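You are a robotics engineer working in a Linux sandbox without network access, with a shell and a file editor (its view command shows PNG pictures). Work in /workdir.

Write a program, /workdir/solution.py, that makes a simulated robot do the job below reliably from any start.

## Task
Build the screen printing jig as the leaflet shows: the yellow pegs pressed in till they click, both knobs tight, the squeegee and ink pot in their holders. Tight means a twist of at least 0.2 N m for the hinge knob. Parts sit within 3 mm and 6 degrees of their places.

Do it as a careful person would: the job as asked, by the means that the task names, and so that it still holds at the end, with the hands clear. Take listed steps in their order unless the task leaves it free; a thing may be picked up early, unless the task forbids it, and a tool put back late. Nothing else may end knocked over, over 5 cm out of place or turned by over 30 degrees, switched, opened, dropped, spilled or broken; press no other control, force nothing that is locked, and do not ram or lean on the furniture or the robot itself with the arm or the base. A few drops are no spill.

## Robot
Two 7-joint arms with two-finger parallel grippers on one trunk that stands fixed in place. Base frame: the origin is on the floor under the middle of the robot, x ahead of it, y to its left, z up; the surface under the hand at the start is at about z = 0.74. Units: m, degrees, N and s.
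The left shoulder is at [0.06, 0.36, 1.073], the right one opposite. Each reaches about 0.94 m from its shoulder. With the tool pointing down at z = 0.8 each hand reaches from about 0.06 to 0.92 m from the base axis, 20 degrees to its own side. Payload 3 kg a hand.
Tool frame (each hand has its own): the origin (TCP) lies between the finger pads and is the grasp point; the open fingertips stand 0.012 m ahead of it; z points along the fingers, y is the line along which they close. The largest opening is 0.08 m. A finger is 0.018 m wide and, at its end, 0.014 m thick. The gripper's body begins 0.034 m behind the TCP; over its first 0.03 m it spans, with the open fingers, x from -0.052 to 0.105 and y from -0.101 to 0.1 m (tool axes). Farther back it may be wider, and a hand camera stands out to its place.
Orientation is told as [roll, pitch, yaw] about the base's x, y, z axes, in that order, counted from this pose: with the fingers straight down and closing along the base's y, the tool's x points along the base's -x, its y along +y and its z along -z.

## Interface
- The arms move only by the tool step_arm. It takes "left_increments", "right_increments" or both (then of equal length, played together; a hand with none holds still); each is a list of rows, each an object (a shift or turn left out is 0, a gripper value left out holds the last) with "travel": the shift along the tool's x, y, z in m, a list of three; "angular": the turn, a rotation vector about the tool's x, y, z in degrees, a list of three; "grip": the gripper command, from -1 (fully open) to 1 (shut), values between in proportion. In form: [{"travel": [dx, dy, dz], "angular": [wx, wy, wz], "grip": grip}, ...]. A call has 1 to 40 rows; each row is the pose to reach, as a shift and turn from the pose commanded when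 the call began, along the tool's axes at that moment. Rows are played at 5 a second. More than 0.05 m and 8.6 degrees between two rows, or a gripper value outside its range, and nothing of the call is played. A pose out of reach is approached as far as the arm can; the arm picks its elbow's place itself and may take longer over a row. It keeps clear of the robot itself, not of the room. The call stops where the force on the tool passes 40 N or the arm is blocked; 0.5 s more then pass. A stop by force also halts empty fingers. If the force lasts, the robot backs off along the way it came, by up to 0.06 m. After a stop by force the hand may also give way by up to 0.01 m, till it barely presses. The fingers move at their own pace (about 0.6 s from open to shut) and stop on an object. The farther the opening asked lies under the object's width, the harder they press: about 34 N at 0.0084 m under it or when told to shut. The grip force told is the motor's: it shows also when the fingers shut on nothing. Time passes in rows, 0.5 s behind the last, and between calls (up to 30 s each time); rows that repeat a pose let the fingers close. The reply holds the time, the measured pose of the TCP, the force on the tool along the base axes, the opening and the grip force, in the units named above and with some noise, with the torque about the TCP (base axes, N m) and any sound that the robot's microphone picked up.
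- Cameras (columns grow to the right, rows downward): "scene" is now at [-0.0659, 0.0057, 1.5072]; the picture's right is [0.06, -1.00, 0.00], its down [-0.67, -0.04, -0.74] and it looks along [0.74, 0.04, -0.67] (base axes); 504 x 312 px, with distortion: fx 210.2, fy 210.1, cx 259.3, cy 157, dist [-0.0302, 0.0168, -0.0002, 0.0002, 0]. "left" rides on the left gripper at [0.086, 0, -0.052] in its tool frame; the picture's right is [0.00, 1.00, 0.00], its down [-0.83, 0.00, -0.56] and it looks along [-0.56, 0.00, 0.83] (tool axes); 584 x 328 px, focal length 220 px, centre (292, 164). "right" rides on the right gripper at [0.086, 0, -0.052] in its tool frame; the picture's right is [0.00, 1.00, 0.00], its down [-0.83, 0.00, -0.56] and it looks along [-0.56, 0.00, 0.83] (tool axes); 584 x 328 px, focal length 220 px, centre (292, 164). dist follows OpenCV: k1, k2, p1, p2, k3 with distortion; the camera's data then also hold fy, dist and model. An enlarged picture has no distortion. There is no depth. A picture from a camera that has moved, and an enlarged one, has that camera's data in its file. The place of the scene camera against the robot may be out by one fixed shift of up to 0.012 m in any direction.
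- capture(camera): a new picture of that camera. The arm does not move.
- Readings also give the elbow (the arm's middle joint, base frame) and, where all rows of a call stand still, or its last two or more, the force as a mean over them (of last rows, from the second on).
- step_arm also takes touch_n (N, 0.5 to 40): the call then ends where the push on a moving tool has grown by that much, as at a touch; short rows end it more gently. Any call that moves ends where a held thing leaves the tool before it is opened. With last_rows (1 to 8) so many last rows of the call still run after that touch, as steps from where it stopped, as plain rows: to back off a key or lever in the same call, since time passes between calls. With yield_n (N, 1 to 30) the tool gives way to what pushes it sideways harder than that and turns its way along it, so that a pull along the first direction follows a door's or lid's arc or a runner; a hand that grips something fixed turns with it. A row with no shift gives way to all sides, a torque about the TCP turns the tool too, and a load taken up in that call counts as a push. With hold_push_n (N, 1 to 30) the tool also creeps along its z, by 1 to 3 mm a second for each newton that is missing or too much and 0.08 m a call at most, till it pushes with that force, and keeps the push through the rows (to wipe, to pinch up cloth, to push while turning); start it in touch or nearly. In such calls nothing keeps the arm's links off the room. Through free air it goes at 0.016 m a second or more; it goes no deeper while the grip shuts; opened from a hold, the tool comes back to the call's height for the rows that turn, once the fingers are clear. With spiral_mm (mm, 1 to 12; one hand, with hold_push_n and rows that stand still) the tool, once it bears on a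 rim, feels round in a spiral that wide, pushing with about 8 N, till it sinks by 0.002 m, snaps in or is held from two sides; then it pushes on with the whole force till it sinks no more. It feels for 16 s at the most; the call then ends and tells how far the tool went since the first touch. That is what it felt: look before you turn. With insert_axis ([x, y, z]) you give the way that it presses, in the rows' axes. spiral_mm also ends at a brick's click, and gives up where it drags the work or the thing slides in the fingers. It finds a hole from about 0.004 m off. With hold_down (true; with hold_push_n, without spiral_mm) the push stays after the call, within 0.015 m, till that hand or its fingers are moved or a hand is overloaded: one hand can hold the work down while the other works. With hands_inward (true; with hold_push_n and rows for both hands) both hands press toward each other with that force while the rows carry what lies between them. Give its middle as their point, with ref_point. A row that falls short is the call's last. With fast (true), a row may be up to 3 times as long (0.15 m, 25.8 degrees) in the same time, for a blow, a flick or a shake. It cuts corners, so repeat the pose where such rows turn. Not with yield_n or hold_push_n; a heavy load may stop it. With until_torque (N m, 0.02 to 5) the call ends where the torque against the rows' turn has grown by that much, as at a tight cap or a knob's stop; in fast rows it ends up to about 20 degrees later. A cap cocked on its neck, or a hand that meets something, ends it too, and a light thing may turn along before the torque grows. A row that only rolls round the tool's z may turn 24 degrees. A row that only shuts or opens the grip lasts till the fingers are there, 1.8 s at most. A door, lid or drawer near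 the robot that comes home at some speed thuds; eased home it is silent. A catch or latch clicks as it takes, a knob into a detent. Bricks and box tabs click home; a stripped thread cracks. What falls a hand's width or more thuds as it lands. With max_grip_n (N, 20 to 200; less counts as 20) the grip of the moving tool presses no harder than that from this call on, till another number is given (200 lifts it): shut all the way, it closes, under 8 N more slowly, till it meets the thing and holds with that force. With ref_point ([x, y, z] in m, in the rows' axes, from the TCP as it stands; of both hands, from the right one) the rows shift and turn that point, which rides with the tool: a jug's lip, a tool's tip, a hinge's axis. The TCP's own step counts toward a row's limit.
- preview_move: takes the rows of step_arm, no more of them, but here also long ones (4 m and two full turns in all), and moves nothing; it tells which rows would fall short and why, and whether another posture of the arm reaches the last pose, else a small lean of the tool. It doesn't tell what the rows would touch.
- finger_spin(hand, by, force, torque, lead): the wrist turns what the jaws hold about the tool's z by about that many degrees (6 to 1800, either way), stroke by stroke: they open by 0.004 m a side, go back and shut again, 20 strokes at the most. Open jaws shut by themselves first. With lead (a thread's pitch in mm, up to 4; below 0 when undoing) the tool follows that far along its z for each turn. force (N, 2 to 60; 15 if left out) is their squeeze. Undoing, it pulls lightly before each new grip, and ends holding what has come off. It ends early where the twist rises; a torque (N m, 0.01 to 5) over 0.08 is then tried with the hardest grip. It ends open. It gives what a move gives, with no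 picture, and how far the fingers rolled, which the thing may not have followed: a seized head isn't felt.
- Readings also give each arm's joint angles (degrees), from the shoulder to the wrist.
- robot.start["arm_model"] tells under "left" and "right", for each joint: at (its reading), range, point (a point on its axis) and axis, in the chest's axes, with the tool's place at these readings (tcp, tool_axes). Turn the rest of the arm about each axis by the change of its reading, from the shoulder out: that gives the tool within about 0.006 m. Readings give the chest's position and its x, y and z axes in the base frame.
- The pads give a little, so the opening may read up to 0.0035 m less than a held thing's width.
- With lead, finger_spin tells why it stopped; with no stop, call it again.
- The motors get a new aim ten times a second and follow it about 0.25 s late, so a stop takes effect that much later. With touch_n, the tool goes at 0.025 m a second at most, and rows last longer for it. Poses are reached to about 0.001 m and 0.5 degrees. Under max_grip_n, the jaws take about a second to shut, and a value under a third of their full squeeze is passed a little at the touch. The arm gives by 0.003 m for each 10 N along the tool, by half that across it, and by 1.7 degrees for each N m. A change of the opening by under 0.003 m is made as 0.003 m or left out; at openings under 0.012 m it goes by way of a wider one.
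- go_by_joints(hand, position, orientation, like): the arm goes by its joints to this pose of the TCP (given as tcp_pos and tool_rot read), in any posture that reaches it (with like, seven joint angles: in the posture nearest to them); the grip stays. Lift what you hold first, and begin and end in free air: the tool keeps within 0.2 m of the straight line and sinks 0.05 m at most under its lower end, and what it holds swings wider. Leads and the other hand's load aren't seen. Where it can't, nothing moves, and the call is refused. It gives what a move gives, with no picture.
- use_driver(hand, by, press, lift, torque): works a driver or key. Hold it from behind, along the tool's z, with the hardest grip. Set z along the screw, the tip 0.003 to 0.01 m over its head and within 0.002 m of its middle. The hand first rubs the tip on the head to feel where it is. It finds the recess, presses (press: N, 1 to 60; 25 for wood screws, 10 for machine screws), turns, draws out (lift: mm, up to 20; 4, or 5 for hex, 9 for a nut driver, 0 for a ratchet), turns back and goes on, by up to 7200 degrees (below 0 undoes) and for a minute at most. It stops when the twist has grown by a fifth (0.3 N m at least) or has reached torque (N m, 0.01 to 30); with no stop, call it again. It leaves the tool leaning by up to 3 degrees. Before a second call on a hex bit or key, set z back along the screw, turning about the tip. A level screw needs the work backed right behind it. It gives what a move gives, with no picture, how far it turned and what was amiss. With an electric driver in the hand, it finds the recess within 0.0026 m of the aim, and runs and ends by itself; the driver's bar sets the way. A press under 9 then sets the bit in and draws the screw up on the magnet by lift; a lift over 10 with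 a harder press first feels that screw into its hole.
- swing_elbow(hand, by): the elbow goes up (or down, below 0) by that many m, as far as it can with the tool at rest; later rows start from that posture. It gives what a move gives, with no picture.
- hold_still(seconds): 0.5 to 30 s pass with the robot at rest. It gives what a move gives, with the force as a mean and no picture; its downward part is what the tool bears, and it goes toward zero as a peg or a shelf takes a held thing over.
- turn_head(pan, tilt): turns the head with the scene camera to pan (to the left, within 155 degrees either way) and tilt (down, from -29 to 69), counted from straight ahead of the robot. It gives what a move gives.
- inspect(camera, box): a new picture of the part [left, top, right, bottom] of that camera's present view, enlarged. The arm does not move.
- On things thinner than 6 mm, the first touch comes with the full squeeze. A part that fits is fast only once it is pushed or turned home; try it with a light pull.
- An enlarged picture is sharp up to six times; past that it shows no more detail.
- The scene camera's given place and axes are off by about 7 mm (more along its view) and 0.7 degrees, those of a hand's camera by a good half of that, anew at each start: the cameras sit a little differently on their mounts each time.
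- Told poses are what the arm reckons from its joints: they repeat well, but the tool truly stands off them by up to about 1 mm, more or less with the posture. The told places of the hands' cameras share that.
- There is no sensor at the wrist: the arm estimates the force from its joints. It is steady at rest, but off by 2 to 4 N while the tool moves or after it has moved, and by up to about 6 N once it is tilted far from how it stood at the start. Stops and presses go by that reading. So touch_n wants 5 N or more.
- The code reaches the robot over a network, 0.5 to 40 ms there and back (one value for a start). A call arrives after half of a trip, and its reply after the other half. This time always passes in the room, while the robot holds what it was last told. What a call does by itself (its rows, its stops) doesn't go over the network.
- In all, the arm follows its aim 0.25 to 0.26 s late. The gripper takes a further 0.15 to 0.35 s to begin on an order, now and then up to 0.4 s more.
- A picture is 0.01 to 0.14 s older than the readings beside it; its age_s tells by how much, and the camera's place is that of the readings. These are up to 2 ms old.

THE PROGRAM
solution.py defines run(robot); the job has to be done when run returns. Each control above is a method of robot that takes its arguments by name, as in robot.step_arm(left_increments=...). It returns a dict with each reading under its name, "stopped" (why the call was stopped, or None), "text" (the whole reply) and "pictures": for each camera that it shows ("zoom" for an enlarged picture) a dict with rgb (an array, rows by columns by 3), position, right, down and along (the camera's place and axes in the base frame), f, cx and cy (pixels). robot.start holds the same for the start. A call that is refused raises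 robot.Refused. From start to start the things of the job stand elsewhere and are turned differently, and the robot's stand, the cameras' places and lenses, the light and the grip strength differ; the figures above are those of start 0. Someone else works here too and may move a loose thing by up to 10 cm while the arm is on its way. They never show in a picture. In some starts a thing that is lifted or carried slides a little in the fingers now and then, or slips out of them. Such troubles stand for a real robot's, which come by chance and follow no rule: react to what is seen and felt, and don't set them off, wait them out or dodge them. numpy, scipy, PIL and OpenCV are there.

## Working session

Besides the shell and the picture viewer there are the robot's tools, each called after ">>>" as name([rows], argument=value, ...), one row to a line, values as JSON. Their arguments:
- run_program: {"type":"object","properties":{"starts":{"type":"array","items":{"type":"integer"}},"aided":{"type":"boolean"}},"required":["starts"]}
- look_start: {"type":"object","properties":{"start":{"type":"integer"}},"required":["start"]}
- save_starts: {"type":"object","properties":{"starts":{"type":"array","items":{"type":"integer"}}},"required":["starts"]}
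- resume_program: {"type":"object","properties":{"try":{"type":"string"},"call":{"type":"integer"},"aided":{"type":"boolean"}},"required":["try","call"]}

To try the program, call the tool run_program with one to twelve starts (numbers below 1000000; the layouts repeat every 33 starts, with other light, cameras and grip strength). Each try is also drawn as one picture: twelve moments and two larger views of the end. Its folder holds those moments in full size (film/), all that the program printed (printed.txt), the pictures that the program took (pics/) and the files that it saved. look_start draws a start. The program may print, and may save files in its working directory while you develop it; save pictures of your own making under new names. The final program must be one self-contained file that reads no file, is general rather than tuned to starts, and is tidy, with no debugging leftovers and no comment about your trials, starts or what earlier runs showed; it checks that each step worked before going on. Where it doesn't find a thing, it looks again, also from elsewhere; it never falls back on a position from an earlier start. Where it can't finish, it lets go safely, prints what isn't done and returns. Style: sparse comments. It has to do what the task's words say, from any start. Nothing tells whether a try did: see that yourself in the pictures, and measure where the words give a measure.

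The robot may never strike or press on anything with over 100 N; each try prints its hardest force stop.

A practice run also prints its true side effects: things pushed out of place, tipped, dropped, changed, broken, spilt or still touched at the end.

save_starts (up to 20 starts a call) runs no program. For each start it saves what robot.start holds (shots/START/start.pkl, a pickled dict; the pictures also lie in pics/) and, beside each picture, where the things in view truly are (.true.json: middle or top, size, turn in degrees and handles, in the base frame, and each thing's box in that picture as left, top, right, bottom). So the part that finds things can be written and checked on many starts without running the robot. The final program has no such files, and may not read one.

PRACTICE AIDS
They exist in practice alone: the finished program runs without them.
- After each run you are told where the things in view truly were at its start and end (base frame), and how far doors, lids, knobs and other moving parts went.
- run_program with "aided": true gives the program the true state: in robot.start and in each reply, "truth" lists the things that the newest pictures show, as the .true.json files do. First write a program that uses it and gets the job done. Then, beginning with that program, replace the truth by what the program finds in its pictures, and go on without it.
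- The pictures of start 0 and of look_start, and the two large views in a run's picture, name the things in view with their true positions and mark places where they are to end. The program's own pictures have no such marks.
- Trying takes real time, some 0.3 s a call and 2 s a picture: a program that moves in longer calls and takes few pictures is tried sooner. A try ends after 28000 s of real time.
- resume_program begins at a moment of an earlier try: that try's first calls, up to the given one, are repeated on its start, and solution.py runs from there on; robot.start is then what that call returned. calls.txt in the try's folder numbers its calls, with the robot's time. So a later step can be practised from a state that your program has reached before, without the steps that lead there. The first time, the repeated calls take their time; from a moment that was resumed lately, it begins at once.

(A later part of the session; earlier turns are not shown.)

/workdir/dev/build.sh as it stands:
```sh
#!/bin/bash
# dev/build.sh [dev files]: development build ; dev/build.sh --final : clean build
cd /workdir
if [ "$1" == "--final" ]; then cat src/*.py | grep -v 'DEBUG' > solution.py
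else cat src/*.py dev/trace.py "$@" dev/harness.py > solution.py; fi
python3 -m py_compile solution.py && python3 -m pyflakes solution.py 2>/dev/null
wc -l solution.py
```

```bash
cd /workdir && cat src/60_job.py
```

```text
# ---------------------------------------------------------------- handling parts

class Handling(Bench):
    def placings(self, kind, seat, relief):
        places = self.base.pose @ seat.pose @ kind.likenesses
        return {arm: Access(arm, grasps_of(kind), places, relief, GAPS_TO_LEAVE, seat.drop) for arm in self.arms}

    def plan(self, thing, seat=None):
        relief = self.relief(thing)
        placings = seat and self.placings(thing.kind, seat, relief)
        plan = plan_for(thing, self.arms, relief, placings)
        if plan.route == "set down" and not self.free_places(plan.arm, Load(thing.kind, plan.grasp.inv(), plan.width), relief, 1):
            return plan_for(thing, self.arms, relief, placings, False)
        return plan

    def grip(self, arm, kind, pose, grasp, width):
        """Shuts the fingers on a part at a pose. They square and centre it as the planned grasp has it."""
        tool = pose.inv() @ arm.pose
        closing = grasp.R[:, 1]
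        tool = Pose(tool.p + closing * (closing @ (grasp.p - tool.p)), align(tool.R[:, 1], closing) @ tool.R)
        arm.set_jaws(0)
        if not -4 * MM < arm.width - width < 2.5 * MM:
            raise Setback(f"the fingers did not get the {kind.name}")
        arm.load = Load(kind, tool.inv(), arm.width)

    def pick(self, thing, plan):
        arm, kind = plan.arm, thing.kind
        tool = plan.place @ plan.grasp
        up = unit(Z - tool.R[:, 1] * tool.R[2, 1])
        top = max(thing.corners[:, 2].max() + 0.03 - tool.p[2], 0.04)
        self.travel(arm, tool.moved(top * up), self.relief(thing).opening(tool, plan.width))
        view = arm.look(thing.corners, margin=0.02)
        seen = refine([view], kind, plan.place, spread_of((1.5, 1.5, 0.3), 0.5, 2), self.things(thing))
        least, thing.tries = 0.65 * thing.score * 0.75 ** thing.tries, thing.tries + 1
        if seen.score < least or norm(seen.pose @ kind.corners - plan.place @ kind.corners).max() > 4 * MM:
            raise Setback(f"the {kind.name} is not where it was")
        tool = seen.pose @ plan.grasp
        self.mishaps.append(tool)
        if not (arm.feel(tool.moved((top - 0.018) * up), 4 * MM) and arm.feel(tool) or norm(arm.pose.p - tool.p) < 1.5 * MM):
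            raise Setback(f"something is in the way of the fingers at the {kind.name}")
        self.grip(arm, kind, seen.pose, plan.grasp, plan.width)
        arm.load.origin = tool
        self.loose.remove(thing)
        arm.rise(0.006, 0.003)
        if not arm.rise(self.lift_needed(arm)):
            raise Setback(f"the {kind.name} does not come up")
        self.mishaps.pop()

    def lift_needed(self, arm):
        points = arm.load.pose @ arm.load.kind.skin
        return max(0.015 - self.relief().clearance(stack([arm.aim]), points, 6)[0], 0.02)

    def look_at_load(self, arm):
        view = arm.look(arm.held.corners, margin=0.008)
        self.look_in_hand(arm, [view])
        return view

    def let_go(self, arm):
        """Opens a little and lifts the hand off. Returns the part as it was left."""
        thing, width = arm.held, arm.load.width + MM
        arm.load = None
        arm.set_jaws(min(self.relief().opening(arm.pose, round(width, 3)), width + 0.01))
        self.loose.append(thing)
        arm.rise(max(thing.corners[:, 2].max() + 0.03 - arm.aim.p[2], 0.04), 0.008)
        return thing

    def hand_over(self, giver, seat):
        """Passes the load to the other hand, in a grasp that suits the seat."""
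        taker, kind, relief = self.other(giver), giver.load.kind, self.relief()
        grasps = grasps_of(kind)
        self.look_at_load(giver)
        near = Beside(grasps, giver.load.pose.inv(), round(giver.load.width + MM, 3))
        for index, _ in islice(ranked(grasps, self.placings(kind, seat, relief)[taker], near), 6):
            grasp, width = grasps.poses[index], grasps.widths[index]
            meeting = self.meeting(giver, taker, giver.load.pose @ grasp, relief)
            if meeting:
                break
        else:
            raise Setback(f"the hands can't pass the {kind.name}")
        self.travel(giver, meeting)
        view = self.look_at_load(giver)
        back = Pose((0, 0, -0.045))
        try:
            self.travel_beside(taker, giver.held.pose @ grasp @ back, min(width + 0.01, WIDE_OPEN))
            giver.check_load()
            hands = [Thing(part, arm.pose) for arm in self.arms for part in (fingers(round(arm.width, 4)), BODY)]
            self.look_in_hand(giver, [view, taker.look(giver.held.corners, margin=0.01)], hands)
            pose = giver.held.pose
            if not taker.feel(pose @ grasp, 3 * MM) and norm(taker.pose.p - (pose @ grasp).p) > 2 * MM:
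                raise Setback(f"the hands met over the {kind.name}")
            self.grip(taker, kind, pose, grasp, width)
        except Setback:
            self.withdraw(taker, width)
            raise
        width, giver.load = giver.load.width, None
        self.withdraw(giver, width)
        taker.check_load()
        return taker

    def withdraw(self, arm, width):
        """Opens a hand and takes it away from the other."""
        arm.set_jaws(width + 0.01)
        arm.move(arm.aim @ Pose((0, 0, -0.03)), step=0.006)
        arm.move(arm.aim @ Pose((0, 0, -0.06)))
        self.park(arm)

    def travel_beside(self, arm, target, opening):
        """Brings a hand to a pose near the other hand, from its own side."""
        self.travel(arm, target.moved((0, 0.08 * arm.sign, 0.04)), opening, alone=False)
        if not arm.move(target, step=0.02):
            raise Setback(f"the {arm.side} arm was stopped on its way")

    def meeting(self, giver, taker, between, relief):
        """A pose of the giving hand at which the other can take up its pose relative to it."""
        a, b = Z, between.R[:, 2]
        across = unit(a - b) * -giver.sign
        up = unit(np.cross(np.cross(across, 1e-3 * X - a - b), across))
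        frame = np.array([np.cross(across, up), across, up])
        turns = [turn(Z, yaw) @ turn(X, pitch) @ turn(Y, roll) @ frame
                 for yaw in (0, -20, 20) for pitch in (0, -8, 8) for roll in range(-180, 180, 20)]
        middle = np.mean([tray.pose.p for tray in self.trays.values()], axis=0)
        tools = Pose(np.tile([min(middle[0] - 0.07, 0.68), 0, self.table], (len(turns), 1)), turns)
        swept = np.vstack([BODY_POINTS, BODY_POINTS - 0.09 * Z])
        points = np.vstack([swept, between @ swept, giver.load.pose @ giver.load.kind.skin])
        tools = tools.moved(np.outer(np.maximum(0.03 - relief.clearance(tools, points, 12), 0.09), Z))
        cost = giver.effort(tools, 100) + taker.effort(tools @ between, 100)
        return next((tools[k] for k in np.argsort(cost)[:3] if np.isfinite(cost[k]) and giver.can_reach(tools[k])), None)

    def poses_to_leave(self, arm, load, places, relief, drop):
        """The tool's poses that put a load at the places, and their costs."""
        tools = places @ load.pose.inv()
        cost = arm.effort(tools, 52)
        fit = np.isfinite(cost)
        cost[fit] += relief.crowding(tools[fit], round(load.width + MM, 3), GAPS_TO_LEAVE, drop)
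        return tools, cost

    def free_places(self, arm, load, relief, count, shun=None):
        """Some different places on the trays where a hand can lay a load, with their costs."""
        kind, level = load.kind, self.table + TRAY_HEIGHT
        spots = np.vstack([tray.pose @ lattice((-0.135, -0.12, 0), (0.11, 0.12, 0), 0.02) for tray in self.trays.values()])
        turns = [turn(Z, yaw) @ lie @ turn(Z, spin) for yaw in range(0, 360, 18) for lie in kind.lies
                 for spin in (0, 90, 180, 270) if spin % (kind.period or 90) == 0 and (spin == 0 or abs(lie[2, 2]) < 0.5)]
        turns = [R for R in turns if (R @ load.pose.R[2])[2] < -0.6]
        spots = spots[relief.height(spots, 12) < level + MM]
        if not len(turns) * len(spots):
            return []
        offsets = np.array([-R @ kind.middle - ((kind.corners - kind.middle) @ R[2]).min() * Z for R in turns])
        places = Pose((spots[:, None] + offsets).reshape(-1, 3), np.tile(turns, (len(spots), 1, 1)))
        places = places[np.isfinite(arm.effort(places @ load.pose.inv(), 52))]
        places = places[relief.clearance(places, kind.skin, 6) > -MM]
        places = places[relief.height(places @ kind.corners[::3]).min(1) > level - MM]
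        tools = places @ load.pose.inv()
        cost = (arm.effort(tools, 52) + 4 * norm(tools.p - arm.aim.p) + 6 * np.abs(places.p[:, 1])
                + sum(relief.clearance(places, kind.skin, margin) < -MM for margin in (14, 24)))
        if shun:
            cost += 20 * ramp(norm(places @ kind.middle[None] - shun.middle)[:, 0], kind.radius + 0.12, 0)
        options = []
        for drop in (1.5 * MM, 9 * MM):  # the fingertips may stand out below a part that lay propped up
            for k in np.argsort(cost):
                if len(options) < count and not any(
                        norm(places.p[k] - place.p) < 0.12 and norm(rotvec(places.R[k].T @ place.R)) < 50 for _, place in options):
                    if np.isfinite(self.poses_to_leave(arm, load, places[k:k + 1], relief, drop)[1][0]):
                        options.append((cost[k], places[k]))
            if options:
                break
        return options

    def set_down(self, arm, seat=None, shun=None):
        """Lays the load on a free place on a tray; if a seat is given, one from which it can be taken there."""
        kind, relief = arm.load.kind, self.relief()
        options = self.free_places(arm, arm.load, relief, 12 if seat else 1, shun)
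        if not options and arm.load.origin:
            options = [(0, arm.load.origin @ arm.load.pose)]
        if not options:
            raise Setback(f"there is no room to set the {kind.name} down")
        if seat:
            placings = self.placings(kind, seat, relief)
            options = [(0.3 * cost + prospect(Thing(kind, place), self.arms, relief, placings), place) for cost, place in options]
        place = min(options, key=lambda option: option[0])[1]
        self.travel(arm, (place @ arm.load.pose.inv()).raised(0.03))
        with suppress(Setback):
            self.look_at_load(arm)
        self.lay(arm, place @ arm.load.pose.inv())

    def lay(self, arm, tool):
        if arm.feel(tool.raised(0.005), 3 * MM):
            arm.feel(tool.raised(-0.003), 0.7 * MM, 5)
        self.let_go(arm)

    def pushers(self, thing, way, opening):
        """Tool poses with the fingertips just behind a thing, for pushing it a level way without wedging it down."""
        points = thing.pose @ thing.kind.skin
        ahead = points[np.abs((points - thing.middle) @ np.cross(Z, way)) < opening / 2 + 0.015]
        rear, low = (ahead @ way).min(), points[:, 2].min() + 2.5 * MM
        top = ahead[ahead @ way < rear + 4 * MM, 2].max()
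        spot = thing.middle + way * (rear - thing.middle @ way - 0.017)
        axes = [tool_axes(heading(way) + yaw, (0, lean)) for yaw in (0, 180) for lean in range(-20, 21, 5)]
        tools = stack([Pose(spot - FINGER_LENGTH * R[:, 2] - 0.012 * way * max(R[:, 2] @ -way, 0), R)
                       for R in axes if 0.018 * (R[:, 2] @ way) < max(top - low - MM, MM)])
        return tools.moved(np.outer(low - (tools @ finger_points(opening, 0))[:, :, 2].min(1), Z))

    def push(self, arm, tool, stroke, opening, force=20):
        """Sets the fingertips down at a pose, and moves them by a level stroke. Returns how far they went."""
        self.travel(arm, tool.raised(0.05), opening)
        if not arm.feel(tool, 3 * MM):
            raise Setback("something is in the way of the fingers")
        arm.feel(tool.moved(stroke), 4 * MM, force)
        moved = arm.pose.p - tool.p
        arm.move(arm.aim.moved(-0.008 * unit(stroke)), step=0.004)
        arm.rise(0.05)
        return moved

    def draggers(self, thing):
        """Tool poses with a fingertip's corner on a part that lies flat; on an edge the fingers would slip."""
        kind, face, size = thing.kind, thing.face, np.ptp(thing.kind.corners, axis=0)
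        spots = kind.middle + size * (face / 2 + (face == 0) * grid(*[(-0.27, 0, 0.27)] * 3))
        spots = np.unique(spots[kind.shape.holds(spots - MM * face, 0)], axis=0)
        if not kind.period or not len(spots) or size @ np.abs(face) > 1.2 * size.min():
            return None
        axes = [tool_axes(yaw, (roll, lean)) for yaw in range(0, 360, 30) for roll in (-8, 8) for lean in (-38, -24, -10, 10, 24, 38)]
        tips = [min(finger_points(0, 0) @ R.T, key=lambda point: point[2]) for R in axes]
        tools = stack([Pose(spot - tip, R) for spot in thing.pose @ spots for R, tip in zip(axes, tips)])
        cost = np.minimum(*(arm.effort(tools) for arm in self.arms)) + self.relief(thing).crowding(tools, 0, (0,))
        return tools[np.argsort(cost)[:120]]

    def drag(self, arm, tool, stroke, depth):
        """Bears on a part with the shut fingertips and takes it along; a round one rolls."""
        self.travel(arm, tool.raised(0.04), 0)
        if arm.feel(tool.raised(0.006), 3 * MM) and not arm.feel(tool.raised(-0.004), 0.6 * MM, 5):
            arm.move(arm.aim.raised(-depth), arm.aim.moved(stroke - depth * Z), step=2 * MM)
        arm.rise(0.004 + depth, MM)
        arm.rise(0.05)

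    def shoves(self, thing, placings):
        """Ways to push, drag or roll a part elsewhere: cost, deed and the part's expected shift."""
        relief, kind = self.relief(thing), thing.kind
        solid = self.relief(thing, *(room for room in self.furniture if room.kind is BEHIND_TRAYS))
        opening = round(float(np.clip(kind.radius - 0.02, 0, 0.05)), 3)

        def options(deed, tools, stroke, shift, opening, start, *arguments):
            places = slid(thing, shift)
            if solid.clearance(places, kind.skin, 0).min() > -3 * MM and solid.height(places[-1] @ kind.middle) > self.table + MM:
                cost = start + np.mean([relief.crowding(tools.moved(share * stroke), opening, (0,)) for share in np.linspace(0, 1, 6)], 0)
                efforts = {arm: np.maximum(arm.effort(tools), arm.effort(tools.moved(stroke))) for arm in self.arms}
                arm = min(self.arms, key=lambda arm: (cost + efforts[arm]).min())
                cost += efforts[arm]
                if np.isfinite(cost.min()):
                    yield (cost.min() + prospect(Thing(kind, places[-1]), self.arms, relief, placings),
                           partial(deed, arm, tools[cost.argmin()], stroke, *arguments), shift)

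        whole, on_top = self.relief(), self.draggers(thing)
        for way in turn(Z, heading(thing.pose.R[:, 0 if kind.period else 2]) + np.arange(0, 360, 45)) @ X:
            behind = self.pushers(thing, way, opening)
            start = whole.crowding(behind.raised(MM), opening, (0,))
            for length in (0.025, 0.055):
                yield from options(self.push, behind, way * (length + 0.008), way * length, opening, start, opening)
< truncated lines 259-359 >
...0, 50)]
        return self.shown_at(views, kind, place, self.jig(seat))

    def press_home(self, thing, seat):
        """Presses on a part's top with shut fingers. Returns the arm."""
        kind, place = thing.kind, self.place_of(thing, seat)
        above = kind.skin[norm(kind.skin[:, :2]) < 0.012]
        spot = place @ (above[:, 2].max() * Z)
        tools = stack([Pose(spot - FINGER_LENGTH * R[:, 2], R)
                       for yaw in range(0, 360, 15) for lean in (0, 10, 20) for R in [tool_axes(yaw, (0, lean))]])
        crowding = self.relief(thing).crowding(tools.raised(2 * MM), 0, (0,))
        cost, arm = min(((arm.effort(tools) + crowding, arm) for arm in self.arms), key=lambda option: option[0].min())
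        if np.isinf(cost.min()):
            raise Setback(f"the {kind.name} can't be pressed home")
        tool = tools[cost.argmin()]
        self.travel(arm, tool.raised(seat.entry + 0.02), 0)
        if not arm.feel(tool.raised(-2 * MM), 1.5 * MM, 6):
            self.clicked |= arm.press(FIRM_PUSH if kind in PUSH_FITS else LIGHT_PUSH) or arm.pose.p[2] < tool.p[2] + 0.5 * MM
        arm.rise(0.04)
        arm.set_jaws(WIDE_OPEN)
        return arm

    def secure(self, arm, thing, seat):
        """Counts a part as mounted once it is home, pressing it there if need be."""
        kind = thing.kind
        if kind is PEG and not self.clicked or not self.sits(arm, thing, seat):
            arm = self.press_home(thing, seat)
            if kind is PEG and not self.clicked or not self.sits(arm, thing, seat):
                raise Setback(f"the {kind.name} is not home in its seat")
        self.mount(thing, seat)

    def mount(self, thing, seat):
        self.loose.remove(thing)
        self.mounted[seat] = thing.kind, self.base.pose.inv() @ self.place_of(thing, seat)

    def deliver(self, arm, seat, route):
        if route == "hand over":
            arm = self.hand_over(arm, seat)
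        if route == "set down":
            self.set_down(arm, seat)
        elif not self.seat(arm, seat):
            self.set_down(arm, seat)
            self.look_at_base(arm)

    def unload(self, arm):
        """Puts down what a hand still holds."""
        for _ in range(2):
            if arm.holding:
                with suppress(*TROUBLES):
                    arm.rise(self.lift_needed(arm))
                    self.set_down(arm)
        if arm.holding:
            with suppress(Setback):
                arm.feel(arm.aim.raised(self.table - arm.held.corners[:, 2].min()))
                self.let_go(arm)

    def recover(self):
        """Empties the hands and lifts them clear."""
        for arm in self.arms:
            arm.aim = arm.pose
        for arm in self.arms:
            self.unload(arm)
            if arm.load:
                self.last_seen[arm.load.kind], arm.load = arm.held.middle, None
            if arm.aim.p[2] < self.table + 0.12:
                arm.set_jaws(max(arm.width + 0.008, 0.02))
                arm.rise(0.05, 0.008)
        if self.trays:
            with suppress(*TROUBLES):
                self.look_at_base(self.nearer(self.base.pose.p))

    def persist(self, action, *arguments, tries=8):
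        """Repeats an action after setbacks."""
        for left in range(tries, 0, -1):
            try:
                return action(*arguments)
            except TROUBLES as trouble:
                print(f"Setback: {trouble}.")
                self.recover()
                if left == 1:
                    raise

    def free_seats(self, kind):
        return [seat for seat in STEPS[kind] if seat not in self.mounted]

    def next_pair(self, kind):
        """A loose part of the kind and a free seat for it."""
        def distance(thing, seat):
            return norm(self.base.pose @ seat.pose.p - self.nearer(thing.middle).shoulder)

        seats = self.free_seats(kind)
        if self.missing(kind) and (kind in self.last_seen or not any(thing.kind is kind for thing in self.loose)):
            self.search(kind, self.last_seen.pop(kind, None))
        things = sorted((thing for thing in self.loose if thing.kind is kind), key=lambda thing: not self.over_base(thing))
        if kind is PEG:
            return min(things, key=lambda thing: min(self.plan(thing, seats[0]).cost, 99) - 99 * self.over_base(thing)), seats[0]
        order = min((seats, seats[::-1]), key=lambda order: sum(distance(*pair) ** 4 for pair in zip(things, order)))
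        return things[0], order[0]

    def over_base(self, thing, shift=0.0):
        """Whether a thing lies on the base, or in its way if that is slid nearer by a shift."""
        return any((np.abs(self.base.pose.inv() @ (thing.middle + d * X))[:2] < (0.125, 0.12)).all() for d in np.linspace(0, shift, 3))

    def seat_under(self, thing):
        """The free seat that a part is in, or on its way into."""
        for seat in self.free_seats(thing.kind):
            error = self.place_of(thing, seat).inv() @ thing.pose
            if norm(error.p[:2]) < 2.5 * MM and error.p[2] < seat.entry - MM and norm(rotvec(error.R)[:2]) < 15:
                return seat
        return None

    def confirm(self, thing):
        seen = self.examine(thing)
        if not seen:
            self.last_seen[thing.kind] = thing.middle
            raise Setback(f"the {thing.kind.name} has gone from its place")
        return seen

    def mount_one(self, kind):
        thing, seat = self.next_pair(kind)
        thing = self.confirm(thing)
        entered = self.seat_under(thing)
        if entered and kind is KNOB:
            return self.mount(thing, entered)
        if entered and (kind is PEG or entered not in self.pressed):
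            self.pressed.add(entered)
            self.clicked = False
            return self.secure(self.nearer(thing.middle), thing, entered)
        self.pressed.clear()
        plan = self.plan(thing, seat)
        self.detours = self.detours + 1 if plan.route == "set down" else 0
        if not plan.route or self.detours > 2:
            self.detours = 0
            return self.make_room(thing, seat)
        self.pick(thing, plan)
        self.deliver(plan.arm, seat, plan.route)

    def put_aside(self, thing, shun):
        """Takes a part out of another thing's way."""
        self.laid_aside.append(thing.kind)
        thing = self.confirm(thing)
        plan = self.plan(thing)
        if not plan.route:
            return self.make_room(thing, None)
        self.pick(thing, plan)
        self.set_down(plan.arm, None, shun)

    def make_room(self, thing, seat):
        """Helps a part that can't be grasped, by moving it or a neighbour; if no one move does, neighbours go first."""
        placings = seat and self.placings(thing.kind, seat, self.relief(thing))
        self.dead_ends.append(thing.middle)
        options = [(cost + 4 * (cost > STUCK) * (norm(self.dead_ends - thing.middle - shift) < 0.015).sum(), deed, shift)
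                   for cost, deed, shift in self.shoves(thing, placings)]
        for other in self.loose:
            gap = norm((other.pose @ other.kind.skin)[::4, None, :2] - (thing.pose @ thing.kind.skin)[::4, :2]).min()
            if other is not thing and gap < 0.09:
                cost = prospect(thing, self.arms, self.relief(thing, other), placings)
                cost = (cost if cost < STUCK else STUCK + 100 * gap) + 3 * self.laid_aside.count(other.kind)
                cost += min(0.5 * self.plan(other).cost, 12 if seat else np.inf)
                options.append((cost, partial(self.put_aside, other, thing), np.zeros(3)))
        cost, deed, shift = min(options, key=lambda option: option[0], default=(np.inf, None, None))
        if np.isinf(cost):
            raise Setback(f"the {thing.kind.name} can't be grasped")
        deed()
        thing.pose = thing.pose.moved(shift)

    def knob_stretch(self, base):
        return max(min(arm.stretch(Pose(base @ seat.pose.p + 0.01 * Z, DOWN)) for arm in self.arms) for seat in STEPS[KNOB])

    def draw_base_near(self, overhang):
        """Pulls the base by a pin till upright hands reach both knobs, or it stands out so far over the table's edge."""
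        edge = np.median([self.home.p[0] + 0.01, *(tray.pose.p[0] for tray in self.trays.values())]) - TRAY_TO_EDGE
        pulls = np.arange(0, max(self.base.corners[:, 0].min() - edge + overhang, MM), 2 * MM)
        pull = next((pull for pull in pulls if self.knob_stretch(self.base.pose.moved(-pull * X)) < 0.69), pulls[-1])
        for _ in range(6):
            for thing in [thing for thing in self.loose if self.over_base(thing, pull)][:1]:
                self.put_aside(thing, self.base)
        if pull < 0.012:
            return
        tools = stack([Pose(pin - R @ (FINGER_LENGTH * Z) + (MM + 0.009 * np.sin(np.radians(abs(lean)))) * Z, R)
                       for pin in self.base.pose @ PINS for yaw in (-90, 90) for lean in range(-20, 21, 5)
                       for R in [tool_axes(yaw, (0, lean))]])
        arm, relief = self.nearer(self.base.pose.p), self.relief()
        cost = (arm.effort(tools) + relief.crowding(tools.raised(0.5 * MM), 0.014, (3 * MM,))
                + 40 * np.abs(tools.p[:, 1] - self.base.pose.p[1]) + 4 * tools.p[:, 0])
        if np.isinf(cost.min()):
            raise Setback("the base's pin is out of reach")
        grasp = self.base.pose.inv() @ tools[cost.argmin()]
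        self.travel(arm, (self.base.pose @ grasp).raised(0.05), relief.opening(tools[cost.argmin()].raised(MM), 0.014))
        self.follow_base([arm.look(self.base.corners)])
        if arm.feel((self.base.pose @ grasp).raised(0.012), 4 * MM):
            arm.feel(self.base.pose @ grasp, MM)
        opening, start, before = arm.width, arm.pose.p, self.base.pose.p[0]
        arm.set_jaws(0)
        if abs(arm.width - 0.0075) < 0.003:
            arm.move(arm.aim.moved(-pull * X), step=0.004)
        self.base.pose = self.base.pose.moved((arm.pose.p - start) * (1, 1, 0))
        arm.set_jaws(opening)
        arm.rise(0.05)
        self.look_at_base(arm)
        if before - self.base.pose.p[0] < pull - 0.01:
            raise Setback("the base did not come along")

    def put_base_back(self):
        """Pushes the base back to where it stood, by its near edge."""
        stroke = (self.home.p - self.base.pose.p) * (1, 1, 0)
        if norm(stroke) < 0.02:
            return
        way, arm = unit(stroke), self.nearer(self.base.pose.p)
        tools = self.pushers(self.base, way, WIDE_OPEN)
        cost = (arm.effort(tools) + self.relief().crowding(tools, WIDE_OPEN, (0,))
                + self.relief(self.base).crowding(tools.moved(0.008 * way), WIDE_OPEN, (0,)))
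        if np.isinf(cost.min()):
            raise Setback("there is no room to push the base back")
        moved = self.push(arm, tools[cost.argmin()], stroke + 0.01 * way, WIDE_OPEN, 35)
        self.base.pose = self.base.pose.moved(max(moved @ way - 0.008, 0) * way)
        self.look_at_base(arm)
        if norm(self.home.p - self.base.pose.p) > 0.02:
            raise Setback("the base is not back in its place")

    def tighten(self, seat):
        """Runs a knob down its post till it is tight."""
        grip = self.mounted[seat][1].p + 0.0215 * Z
        arm = self.nearer(self.base.pose @ grip)
        self.travel(arm, arm.upright_at(self.base.pose @ grip).raised(0.04), 0.04)
        self.follow_base([arm.look(self.base.corners)])
        if not arm.feel(arm.upright_at(self.base.pose @ grip)):
            raise Setback("the fingers don't get round the knob")
        for _ in range(4):
            reply = self.link.call("finger_spin", hand=arm.side, by=1080, lead=1, force=30, torque=KNOB_TORQUE)
            arm.aim = arm.pose
            slipped_at = re.search(r"at about ([\d.]+) N m", reply["text"])
            tight = "torque asked" in reply["text"] or bool(slipped_at) and float(slipped_at[1]) > 0.8 * KNOB_TORQUE
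            if tight:
                break
        arm.set_jaws(0.04)
        arm.rise(0.04)
        knob = Thing(KNOB, self.base.pose @ seat.pose)
        if not self.sits(arm, knob, seat, KNOB_TRAVEL):
            self.unmount(seat)
            raise Setback("the knob has not run down its post")
        self.mounted[seat] = KNOB, seat.pose.raised(-KNOB_TRAVEL)
        if not tight:
            raise Setback("the knob is not tight")
        self.tight.add(seat)

    def unmount(self, seat):
        """Counts a part as loose again."""
        kind, pose = self.mounted.pop(seat)
        self.loose.append(Thing(kind, self.base.pose @ pose))

    def check(self):
        """Looks the jig over for parts that have come out of their holders."""
        arm = self.nearer(self.base.pose.p)
        self.look_at_base(arm)
        for seat, (kind, pose) in list(self.mounted.items()):
            if kind in (POT, SQUEEGEE) and not self.sits(arm, Thing(kind, self.base.pose @ pose), seat):
                self.unmount(seat)

    def prepare(self):
        def from_changing_sides(action, *arguments):
            swings = iter((0, 30, -30, 15, -15, 45, -45, 0))
            self.persist(lambda: action(*arguments, next(swings)))

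        from_changing_sides(self.find_base)
        self.home = self.base.pose
        for arm in self.arms[::-1]:
            from_changing_sides(self.stock_up, arm)
        self.persist(self.draw_base_near, 0)

    def work_on(self, kind):
        """Does the next thing that a step of the leaflet needs."""
        for seat in STEPS[KNOB]:
            if seat in self.mounted and seat not in self.tight:
                return self.tighten(seat)
        return self.mount_one(kind)

    def undone(self, kind):
        return sum(seat not in (self.tight if kind is KNOB else self.mounted) for seat in STEPS[kind])

    def step(self, kind):
        if kind is PLATEN and self.undone(kind) and self.knob_stretch(self.base.pose) > 0.697:
            self.persist(self.draw_base_near, SAFE_OVERHANG)
        for _ in range(6 + 6 * len(STEPS[kind])):
            if self.undone(kind):
                self.persist(self.work_on, kind)
        if self.undone(kind):
            raise Setback(f"the {kind.name} does not get into its seat")

    def build(self):
        if not self.trays:
            self.prepare()
        for _ in range(2):
            if any(map(self.undone, STEPS)):
                for kind in STEPS:
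                    self.step(kind)
                self.persist(self.put_base_back)
                self.persist(self.check)

    def leave(self):
        for arm in self.arms:
            with suppress(*TROUBLES):
                self.unload(arm)
                self.park(arm)
        undone = [f"{self.undone(kind)} {kind.name}" for kind in STEPS if self.undone(kind)]
        print("Not done: " + ", ".join(undone) + "." if undone else "The jig is built.")


def run(robot):
    job = Job(robot)
    try:
        job.build()
    except TROUBLES as trouble:
        print(f"Stopped: {trouble}.")
    job.leave()
```

```bash
cd /workdir && sed -n 255,362p src/60_job.py
```

```text
            behind = self.pushers(thing, way, opening)
            start = whole.crowding(behind.raised(MM), opening, (0,))
            for length in (0.025, 0.055):
                yield from options(self.push, behind, way * (length + 0.008), way * length, opening, start, opening)
            for length in (0.018, 0.04, 0.07, 0.11) if on_top else ():
                yield from options(self.drag, on_top, way * length, way * length, 0, 0.5, 3 * MM)
        if kind.period == 0 and abs(thing.pose.R[2, 2]) < 0.3:
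            top = np.r_[(thing.pose @ kind.core.mean(0))[:2], thing.corners[:, 2].max() + FINGER_LENGTH]
            for way in np.outer((1, -1), unit(np.cross(Z, thing.pose.R[:, 2]))):
                tools = stack([Pose(top - 0.007 * way, tool_axes(heading(way) + yaw)) for yaw in (-90, 90)])
                yield from options(self.drag, tools, 0.028 * way, 0.014 * way, 0, 0, MM)


# ---------------------------------------------------------------- the job

class Job(Handling):
    def line_up(self, arm, seat):
        """From just above the seat, the tool's pose that has the load in it."""
        kind = arm.load.kind
        for _ in range(3):
            places = self.base.pose @ seat.pose @ kind.likenesses
            tools, cost = self.poses_to_leave(arm, arm.load, places, self.relief(), seat.drop + MM)
            if np.isinf(cost.min()):
                return None
            cost += norm(rotvec(arm.aim.R.T @ tools.R)) / 400
            self.travel(arm, tools[cost.argmin()].raised(seat.entry + 0.018))
            views = [arm.look(np.vstack([arm.held.corners, self.base.pose @ seat.pose @ kind.corners]), margin=0.008),
                     arm.look(self.base.corners)]
            self.look_in_hand(arm, views[:1])
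            self.follow_base(views, [arm.held])
            tools = self.base.pose @ seat.pose @ kind.likenesses @ arm.load.pose.inv()
            tool = tools[norm(rotvec(arm.aim.R.T @ tools.R)).argmin()]
            if norm((tool.p - arm.aim.p)[:2]) < 0.008 and norm(rotvec(arm.aim.R.T @ tool.R)) < 5:
                return tool
        return None

    def insert(self, arm, seat, tool):
        """Lowers the load into its seat. Returns whether it is far enough in to be let go."""
        def left():
            return arm.pose.p[2] - tool.p[2]

        room = self.relief().headroom(stack([tool]), round(arm.load.width + MM, 3), GAPS_TO_LEAVE[0])[0]
        end = -np.clip(room, -seat.drop - MM, 2 * MM)
        if arm.load.kind is SQUEEGEE:
            return self.dip(arm, tool, seat.entry, end)
        arm.move(tool.raised(seat.entry + 0.007), step=0.004)
        arm.feel(tool.raised(end), MM, 6)
        if left() > seat.entry - 1.4 * MM:
            self.clicked = arm.grope()
        if left() > seat.entry - 1.2 * MM:
            return False
        if arm.load.kind in PUSH_FITS:
            self.clicked = self.clicked or arm.press(min(FIRM_PUSH, 0.8 * arm.read("finger_force")), tool.p[2] - 3 * MM)
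        elif left() > max(end, 0) + 1.5 * MM:
            arm.press(LIGHT_PUSH, tool.p[2] + end, 4 * MM)
        return True

    def dip(self, arm, tool, rim, end):
        """Leads the blade into its slot by one corner, and draws that to the slot's end so that the other can't catch."""
        def tilted(way, tilt, height, ahead=0.0, aside=0.0):
            across = np.cross(Z, way)
            return tool.turned(turn(across, tilt), blade.p + 0.035 * way).moved(height * Z + ahead * way + aside * across)

        blade, inside = tool @ arm.load.pose, rim - 5 * MM
        way = min((blade.R[:, 0], -blade.R[:, 0]), key=lambda way: arm.effort(tilted(way, 8, rim), 60))
        for aside in (0, 1.2 * MM, -1.2 * MM):
            arm.move(tilted(way, 8, rim + 6 * MM, -2.5 * MM, aside), step=0.004)
            if arm.feel(tilted(way, 8, inside, -2.5 * MM, aside), MM, 6):
                arm.move(*(tilted(way, tilt, inside, ahead * MM, aside) for tilt, ahead in ((8, 2), (0, 2), (0, 0))), step=MM)
                arm.feel(tilted(way, 0, end, 0, aside), MM, 8)
                return arm.pose.p[2] < tool.p[2] + end + 4 * MM
        return False

    def seat(self, arm, seat):
        """Puts the load in its seat. Returns False if this grasp does not allow that."""
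        self.clicked = False
        for _ in range(3):
            tool = self.line_up(arm, seat)
            if not tool:
                return False
            if self.insert(arm, seat, tool):
                self.secure(arm, self.let_go(arm), seat)
                return True
            arm.rise(tool.p[2] + seat.entry + 0.018 - arm.aim.p[2], 0.004)
        return False

    def place_of(self, thing, seat):
        places = self.base.pose @ seat.pose @ thing.kind.likenesses
        return places[norm(rotvec(thing.pose.R.T @ places.R)).argmin()]

    def shown_at(self, views, kind, place, others):
        """Whether the views show a part at a place."""
        seen = refine(views, kind, place, spread_of((0.7, 0.7, 2), 1.5, 1.5), others)
        return seen.score > 0.4 and norm(seen.middle - place @ kind.middle) < 2.2 * MM and angle(seen.pose.R[:, 2], Z) < 5

    def sits(self, arm, thing, seat, sunk=0.0):
        """Whether a new look, or else one from another side, shows a part in its seat."""
        kind = thing.kind
        views = [arm.look(self.place_of(thing, seat) @ kind.corners, margin=0.025), arm.look(self.base.corners)]
        self.follow_base(views)
        place = self.place_of(thing, seat).raised(-sunk)
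        if self.shown_at(views[:1], kind, place, self.jig(seat)):
            return True
        views = [self.view_from(arm, place @ kind.middle, kind.radius + 0.04, 0.17 + kind.radius * 0.7, side_on, 25)
                 for side_on in (-50, 50)]
        return self.shown_at(views, kind, place, self.jig(seat))

    def press_home(self, thing, seat):
```

```bash
cd /workdir && dev/build.sh && cat dev/ev.sh && cat dev/trace.py | head -120
```

```text
2557 solution.py
#!/bin/bash
# ev.sh RUN a b [width] : events between calls a and b
awk -v a=$2 -v b=$3 '$1+0>=a&&$1+0<=b&&!/unwind|SNAP/' /workdir/runs/$1/ev.txt | sed -E 's/ +/ /g' | cut -c1-${4:-170}


# ---- dev tracing
import os as _os, pickle as _pk, time as _time, resource as _res
cv2.setNumThreads(1)
_ev=open('ev.txt','w'); _os.makedirs('ov',exist_ok=True); _os.makedirs('st',exist_ok=True)
_J=[None]; _depth=[0]; _last=[None]
_NAMES={'screen bumper':BUMPER,'register peg':PEG,'hinge shim':SHIM,'keeper plate':KEEPER,'hinge block':BLOCK,'tag platen':PLATEN,'hinge knob':KNOB,'sealed ink pot':POT,'tag screen':SCREEN,'tag squeegee':SQUEEGEE,'printing jig base':BASE}
def _n(): return _J[0].link.robot.n if _J[0] else 0
def EV(*x):
    t=_J[0].link.state['time_s'] if _J[0] else 0
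    print(f'{_n()} t{t:.0f}'+' '*_depth[0],*x,file=_ev,flush=True); LOG('##',*x)
def _v(v,k=1,d=1): return '['+' '.join(f'{x*k:.{d}f}' for x in v)+']'
def _err(t):
    T=_J[0].link.robot.truth if _J[0] else None
    c=[x for x in (T or []) if _NAMES.get(x['name']) is t.kind]
    if not c: return ''
    m=t.middle
    if t.kind is BASE: m=t.pose.p+(0,0,0.016)
    e=min([(m-x['centre']) for x in c],key=norm)
    return ' e'+_v(e,1000) if norm(e)<0.03 else ''
def _d(x):
    if isinstance(x,Arm): return x.side[0].upper()
    if isinstance(x,Kind): return x.name
    if isinstance(x,Thing): return f'{x.kind.name}{_v(x.middle,1000)} y{heading(x.pose.R[:,0 if x.pose.R[2,2]>.7 or x.kind.period else 2]):.1f} t{angle(x.pose.R[:,2],Z):.1f} s{x.score:.2f}'+_err(x)
    if isinstance(x,Seat): return 'seat'+_v(x.pose.p,1000,0)
    if isinstance(x,Plan):
        if not x.route: return 'NOPLAN'
        T=x.place@x.grasp
        return f'{_d(x.arm)} {x.route} c{x.cost:.1f} w{x.width*1000:.0f} tilt{angle(T.R[:,2],-Z):.0f} at{_v(x.grasp.p,1000,0)} z{_v(x.grasp.R[:,2])}'
    if isinstance(x,Pose): return f'{_v(x.p,1000)} yaw{tool_yaw(x.R):.0f} tilt{angle(x.R[:,2],-Z):.0f}'
    if isinstance(x,View): return ''
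    if isinstance(x,(list,tuple)): return ' '.join(_d(y) for y in x)
    if isinstance(x,np.ndarray): return _v(x,1000,0) if x.ndim==1 else ''
    if isinstance(x,float): return f'{x:.3f}'
    return '' if x is None else str(x)[:60]
def _overlay(name,views,things,crop=None):
    ims=[]
    for v in views:
        s=1.5 if v.size[0]<700 else 0.8
        im=cv2.resize(v.rgb,None,fx=s,fy=s,interpolation=cv2.INTER_CUBIC)
        for t in things:
            S=Sighting(v,t.kind,t.pose)
            for q in v.project(t.pose@S.points): cv2.circle(im,(int((q[0]+.5)*s*16-8),int((q[1]+.5)*s*16-8)),12,(255,0,255),-1,cv2.LINE_AA,4)
        ims.append(im)
    w=max(i.shape[1] for i in ims)
    cv2.imwrite(f'ov/{_n():04d}_{name}.jpg',np.vstack([np.pad(i,((0,0),(0,w-i.shape[1]),(0,0))) for i in ims])[...,::-1],[cv2.IMWRITE_JPEG_QUALITY,85])
_refine=refine
def refine(views,*a,**k):
    t=_refine(views,*a,**k); _last[0]=(views,t); return t
def _wrap(cls,name,after=None,quiet=False):
    f=getattr(cls,name,None)
    if f is None: return
    def g(self,*a,**k):
        if isinstance(self,Bench): _J[0]=self
        if not quiet: EV('>',name,_d(self) if isinstance(self,Arm) else '',_d(a))
        _depth[0]+=1; t0=_time.process_time()
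        try: r=f(self,*a,**k)
        except TROUBLES as e:
            _depth[0]-=1
            if not getattr(e,'seen',0):
                e.seen=1; LOG(_tb.format_exc()*(not isinstance(e,Setback))); EV('!',name,e,_d(_last[0][1]) if _last[0] else '')
                if _last[0]: _overlay('fail_'+name,_last[0][0],[_last[0][1]])
            raise
        finally: pass
        _depth[0]-=1; dt=_time.process_time()-t0
        note=after(self,a,r) if after else None
        if note is not None or quiet: EV('=',name,note if note is not None else _d(r),f'cpu{dt:.0f}'*(dt>3))
        return r
    setattr(cls,name,g)
def _fit(tag):
    def h(self,a,r):
        views,t=_last[0]; _overlay(tag,views,[t]); return _d(t)
    return h
def _hand(self,a,r):
    L=a[0].load; r=rate(a[1],L.kind,a[0].held.pose,*a[2:])
    if r.score: _overlay('hand',a[1],[r])
    return (_d(r) if r.score else 'hidden')+' in '+_v(L.pose.p,1000)+_v(rotvec(L.pose.R))
def _base(self,a,r):
    t=rate(a[0],BASE,self.base.pose,self.jig()[1:]+self.loose+list(*a[1:])); _overlay('base',a[0],[t]); return _d(t)
def _stock(self,a,r): return '\n      '+'\n      '.join(_d(t) for t in self.loose if self.side_of(t)==a[0].side)
def _exam(self,a,r):
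    if r: _overlay('exam',_last[0][0],[r])
    return _d(r)
def _cal(self,a,r): return _d(self.base)+' '+' '.join(_v(x.lens_error.p,1000)+_v(rotvec(x.lens_error.R),1,2) for x in self.arms)
def _ret(self,a,r): return _d(r)
_ALL={k:v for k,v in globals().items() if isinstance(v,Kind)}; _ALL.update({'T'+k:v for k,v in TRAYS.items()})
_ALL.update({f'S{k.name}{i}':s for k,ss in STEPS.items() for i,s in enumerate(ss)})
class _P(_pk.Pickler):
    def persistent_id(s,o):
        if isinstance(o,Link): return 'LINK'
        if isinstance(o,(Kind,Seat)): return next(k for k,v in _ALL.items() if v is o)
    def reducer_override(s,o):
        return NotImplemented
def _plain(o):
    if isinstance(o,Link): return ('@','LINK')
    if isinstance(o,(Kind,Seat)): return ('@',next(k for k,v in _ALL.items() if v is o))
    if isinstance(o,(Pose,Thing,Load,Arm)): return ('#',type(o).__name__,{k:_plain(v) for k,v in o.__dict__.items()})
    if isinstance(o,dict): return ('D',[(_plain(k),_plain(v)) for k,v in o.items()])
    if isinstance(o,(list,tuple,set)): return ('L',type(o).__name__,[_plain(v) for v in o])
    return ('=',o)
def _rich(o,link):
    if o[0]=='@': return link if o[1]=='LINK' else _ALL[o[1]]
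    if o[0]=='#':
        x=object.__new__(globals()[o[1]]); x.__dict__.update({k:_rich(v,link) for k,v in o[2].items()}); return x
    if o[0]=='D': return {_rich(k,link):_rich(v,link) for k,v in o[1]}
    if o[0]=='L': return {'list':list,'tuple':tuple,'set':set}[o[1]](_rich(v,link) for v in o[2])
    return o[1]
def _snap(job):
    _pk.dump((_plain(job.__dict__),{k:v for k,v in job.link.state.items() if k not in('pictures','truth')}),open(f'st/{_n()}.pkl','wb'))
def _restore(robot,path):
    job=object.__new__(Job); link=Link(robot); d,state=_pk.load(open(path,'rb')); link.state={**state,**link.state}
    job.__dict__.update(_rich(d,link)); _J[0]=job; robot.n=int(_os.path.basename(path)[:-4]); return job
def _snapping(name):
    f=getattr(Job,name,None)
    if f is None: return
    def g(self,*a,**k):
        _J[0]=self; _snap(self); EV('SNAP',name,_d(a),f'mem{_res.getrusage(0).ru_maxrss//1024}'); return f(self,*a,**k)
    setattr(Job,name,g)
for _name,_after,_q in (('find_base',_cal,0),('feel_base',_ret,1),('stock_up',_stock,0),('examine',_exam,1),('search',None,0),('follow_base',_base,1),
```

>>> run_program(starts=[23,25,26,12], aided=true)

```text
start 23: the program ran to its end; ended at 1399 s after 623 calls; force stops 0; side effects: none; picture: runs/029_start23/film.png
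truly, at the start (base frame, m): printing jig base middle [0.782, -0.05, 0.771], turned -90.0 degrees; screen bumper middle [0.782, -0.414, 0.761], turned -3.0 degrees; tag platen middle [0.85, -0.409, 0.755], turned 179.0 degrees; hinge shim middle [0.671, 0.345, 0.76], turned -89.0 degrees; hinge block middle [0.672, 0.292, 0.759], turned -89.0 degrees; keeper plate middle [0.672, 0.239, 0.759], turned -89.0 degrees; hinge shim middle [0.678, -0.36, 0.752], turned -69.0 degrees; hinge block middle [0.671, -0.475, 0.759], turned 129.0 degrees; keeper plate middle [0.677, -0.295, 0.759], turned -90.0 degrees; tag screen middle [0.846, 0.233, 0.756], turned -89.0 degrees; tag squeegee middle [0.925, -0.321, 0.775], turned -65.0 degrees; sealed ink pot middle [0.671, 0.112, 0.77], turned 22.0 degrees; register peg middle [0.699, -0.211, 0.755], turned 64.0 degrees; register peg middle [0.749, -0.434, 0.755], turned -68.0 degrees; register peg middle [0.741, -0.342, 0.755], turned -73.0 degrees; hinge knob middle [0.673, 0.18, 0.757], turned -89.0 degrees
truly, at the end (base frame, m): printing jig base middle [0.776, -0.047, 0.771], turned -88.0 degrees; screen bumper middle [0.668, -0.05, 0.759], turned 81.0 degrees; hinge shim middle [0.848, 0.04, 0.759], turned -88.0 degrees; hinge block middle [0.847, 0.041, 0.774], turned -88.0 degrees; keeper plate middle [0.848, 0.04, 0.788], turned -88.0 degrees; hinge shim middle [0.854, -0.129, 0.759], turned -88.0 degrees; hinge block middle [0.853, -0.129, 0.774], turned 92.0 degrees; keeper plate middle [0.853, -0.129, 0.788], turned -88.0 degrees; tag screen middle [0.759, -0.048, 0.78], turned -88.0 degrees; tag squeegee middle [0.88, -0.043, 0.784], turned -88.0 degrees; sealed ink pot middle [0.698, -0.14, 0.777],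 turned -1.0 degrees; hinge knob middle [0.87, 0.041, 0.8], turned -95.0 degrees; hinge knob middle [0.875, -0.129, 0.8], turned 75.0 degrees; small yellow t-shirt middle [0.746, 0.558, 0.775], its own corners (two of the hem, then the upper outer ends) [[0.669, 0.551, 0.745], [0.741, 0.561, 0.745], [0.797, 0.457, 0.745], [0.692, 0.633, 0.745]], the middle of its top edge [0.831, 0.534, 0.749], 21% lying open
The jig is built.

start 25: the program ran to its end; ended at 1369 s after 605 calls; force stops 0; side effects: none; picture: runs/029_start25/film.png
truly, at the start (base frame, m): printing jig base middle [0.732, 0.05, 0.771], turned -90.0 degrees; screen bumper middle [0.773, -0.266, 0.761], turned 67.0 degrees; tag platen middle [0.855, -0.379, 0.755], turned 146.0 degrees; hinge shim middle [0.622, 0.455, 0.756], turned -17.0 degrees; hinge block middle [0.632, 0.398, 0.759], turned -87.0 degrees; keeper plate middle [0.656, 0.345, 0.759], turned -116.0 degrees; hinge shim middle [0.702, -0.379, 0.752], turned -77.0 degrees; hinge block middle [0.622, -0.385, 0.759], turned -24.0 degrees; keeper plate middle [0.633, -0.188, 0.759], turned 118.0 degrees; tag screen middle [0.809, 0.347, 0.756], turned -87.0 degrees; tag squeegee middle [0.87, -0.244, 0.775], turned 85.0 degrees; sealed ink pot middle [0.642, 0.226, 0.77], turned -87.0 degrees; register peg middle [0.761, -0.126, 0.755], turned 49.0 degrees; register peg middle [0.657, -0.254, 0.755], turned 41.0 degrees; register peg middle [0.768, -0.221, 0.755], turned 161.0 degrees; hinge knob middle [0.676, 0.481, 0.757], turned 17.0 degrees
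truly, at the end (base frame, m): printing jig base middle [0.726, 0.044, 0.771], turned -93.0 degrees; tag platen middle [0.703, 0.045, 0.762], turned 87.0 degrees; hinge shim middle [0.804, 0.125, 0.759], turned -93.0 degrees; hinge block middle [0.804, 0.126, 0.774], turned -92.0 degrees; keeper plate middle [0.804, 0.126, 0.788], turned -92.0 degrees; hinge shim middle [0.797, -0.044, 0.759], turned -92.0 degrees; hinge block middle [0.797, -0.044, 0.774], turned -92.0 degrees; keeper plate middle [0.797, -0.043, 0.788], turned 87.0 degrees; tag screen middle [0.71, 0.046, 0.78], turned -92.0 degrees; tag squeegee middle [0.83, 0.041, 0.784], turned 87.0 degrees; sealed ink pot middle [0.641, -0.042, 0.777], turned -124.0 degrees; register peg middle [0.637, 0.048, 0.758], turned -22.0 degrees; register peg middle [0.664, 0.083, 0.759], turned -156.0 degrees; hinge knob middle [0.826, 0.125, 0.8], turned -45.0 degrees; hinge knob middle [0.819, -0.045, 0.8], turned -49.0 degrees; small yellow t-shirt middle [0.697, 0.658, 0.775], its own corners (two of the hem, then the upper outer ends) [[0.619, 0.651, 0.745], [0.691, 0.661, 0.745], [0.748, 0.557, 0.745], [0.643, 0.733, 0.745]], the middle of its top edge [0.782, 0.633, 0.749], 21% lying open
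The jig is built.

start 26: the program ran to its end; ended at 1477 s after 673 calls; force stops 0; side effects: none; picture: runs/029_start26/film.png
truly, at the start (base frame, m): printing jig base middle [0.782, -0.05, 0.771], turned -90.0 degrees; screen bumper middle [0.82, -0.385, 0.761], turned 126.0 degrees; tag platen middle [0.835, -0.45, 0.755], turned -105.0 degrees; hinge shim middle [0.682, 0.362, 0.76], turned -94.0 degrees; hinge block middle [0.678, 0.309, 0.759], turned -94.0 degrees; keeper plate middle [0.715, 0.263, 0.757], turned -82.0 degrees; hinge shim middle [0.677, -0.401, 0.76], turned -90.0 degrees; hinge block middle [0.677, -0.348, 0.759], turned -90.0 degrees; keeper plate middle [0.677, -0.295, 0.759], turned -90.0 degrees; tag screen middle [0.859, 0.24, 0.756], turned 177.0 degrees; tag squeegee middle [0.893, -0.356, 0.757], turned -156.0 degrees; sealed ink pot middle [0.7, 0.193, 0.77], turned -141.0 degrees; register peg middle [0.698, -0.463, 0.755], turned -161.0 degrees; register peg middle [0.732, -0.389, 0.755], turned -106.0 degrees; register peg middle [0.815, -0.309, 0.755], turned -113.0 degrees; hinge knob middle [0.766, 0.108, 0.757], turned -165.0 degrees
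truly, at the end (base frame, m): printing jig base middle [0.777, -0.046, 0.771], turned -88.0 degrees; screen bumper middle [0.669, -0.051, 0.759], turned 84.0 degrees; tag platen middle [0.754, -0.048, 0.762], turned -88.0 degrees; hinge shim middle [0.849, 0.042, 0.759], turned -88.0 degrees; hinge block middle [0.849, 0.041, 0.774], turned -87.0 degrees; keeper plate middle [0.848, 0.042, 0.788], turned -88.0 degrees; hinge shim middle [0.856, -0.128, 0.759], turned -87.0 degrees; hinge block middle [0.856, -0.128, 0.774], turned -87.0 degrees; keeper plate middle [0.856, -0.128, 0.788], turned -88.0 degrees; tag screen middle [0.761, -0.048, 0.78], turned -87.0 degrees; tag squeegee middle [0.882, -0.042, 0.784], turned -88.0 degrees; sealed ink pot middle [0.701, -0.14, 0.777], turned -161.0 degrees; register peg middle [0.713, -0.013, 0.759], turned -51.0 degrees; register peg middle [0.689, -0.05, 0.759], turned -24.0 degrees; hinge knob middle [0.871, 0.043, 0.8], turned -158.0 degrees; hinge knob middle [0.878, -0.127, 0.8], turned -170.0 degrees
Setback: the block slipped out.
Setback: the screen slipped out.
The jig is built.

start 12: the program ran to its end; ended at 1461 s after 655 calls; force stops 0; side effects: none; picture: runs/029_start12/film.png
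truly, at the start (base frame, m): printing jig base middle [0.732, 0.05, 0.771], turned -90.0 degrees; screen bumper middle [0.722, -0.285, 0.764], turned -90.0 degrees; tag platen middle [0.879, -0.322, 0.755], turned 44.0 degrees; hinge shim middle [0.627, 0.46, 0.76], turned -90.0 degrees; hinge block middle [0.627, 0.407, 0.759], turned -90.0 degrees; keeper plate middle [0.668, 0.308, 0.751], turned 171.0 degrees; hinge shim middle [0.653, -0.393, 0.751], turned -54.0 degrees; hinge block middle [0.627, -0.248, 0.759], turned -90.0 degrees; keeper plate middle [0.624, -0.111, 0.751], turned -138.0 degrees; tag screen middle [0.821, 0.378, 0.756], turned -17.0 degrees; tag squeegee middle [0.812, -0.185, 0.777], turned -90.0 degrees; sealed ink pot middle [0.621, 0.264, 0.77], turned 6.0 degrees; register peg middle [0.763, -0.124, 0.755], turned 151.0 degrees; register peg middle [0.687, -0.168, 0.755], turned -52.0 degrees; register peg middle [0.752, -0.213, 0.755], turned -49.0 degrees; hinge knob middle [0.684, 0.219, 0.757], turned -92.0 degrees
truly, at the end (base frame, m): printing jig base middle [0.726, 0.044, 0.771], turned -93.0 degrees; screen bumper middle [0.618, 0.051, 0.759], turned -142.0 degrees; tag platen middle [0.703, 0.046, 0.762], turned 87.0 degrees; hinge shim middle [0.806, 0.124, 0.759], turned -93.0 degrees; hinge block middle [0.806, 0.125, 0.774], turned -94.0 degrees; keeper plate middle [0.806, 0.125, 0.788], turned -93.0 degrees; hinge shim middle [0.796, -0.044, 0.759], turned 87.0 degrees; hinge block middle [0.796, -0.045, 0.774], turned -93.0 degrees; keeper plate middle [0.796, -0.045, 0.788], turned -93.0 degrees; tag screen middle [0.71, 0.047, 0.78], turned -93.0 degrees; tag squeegee middle [0.831, 0.038, 0.784], turned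 -94.0 degrees; sealed ink pot middle [0.641, -0.041, 0.777], turned -27.0 degrees; register peg middle [0.745, 0.08, 0.758], turned 162.0 degrees; register peg middle [0.665, 0.084, 0.758], turned -66.0 degrees; register peg middle [0.638, 0.049, 0.758], turned -152.0 degrees; hinge knob middle [0.828, 0.123, 0.8], turned -112.0 degrees
Setback: the platen slipped out.
The jig is built.
```

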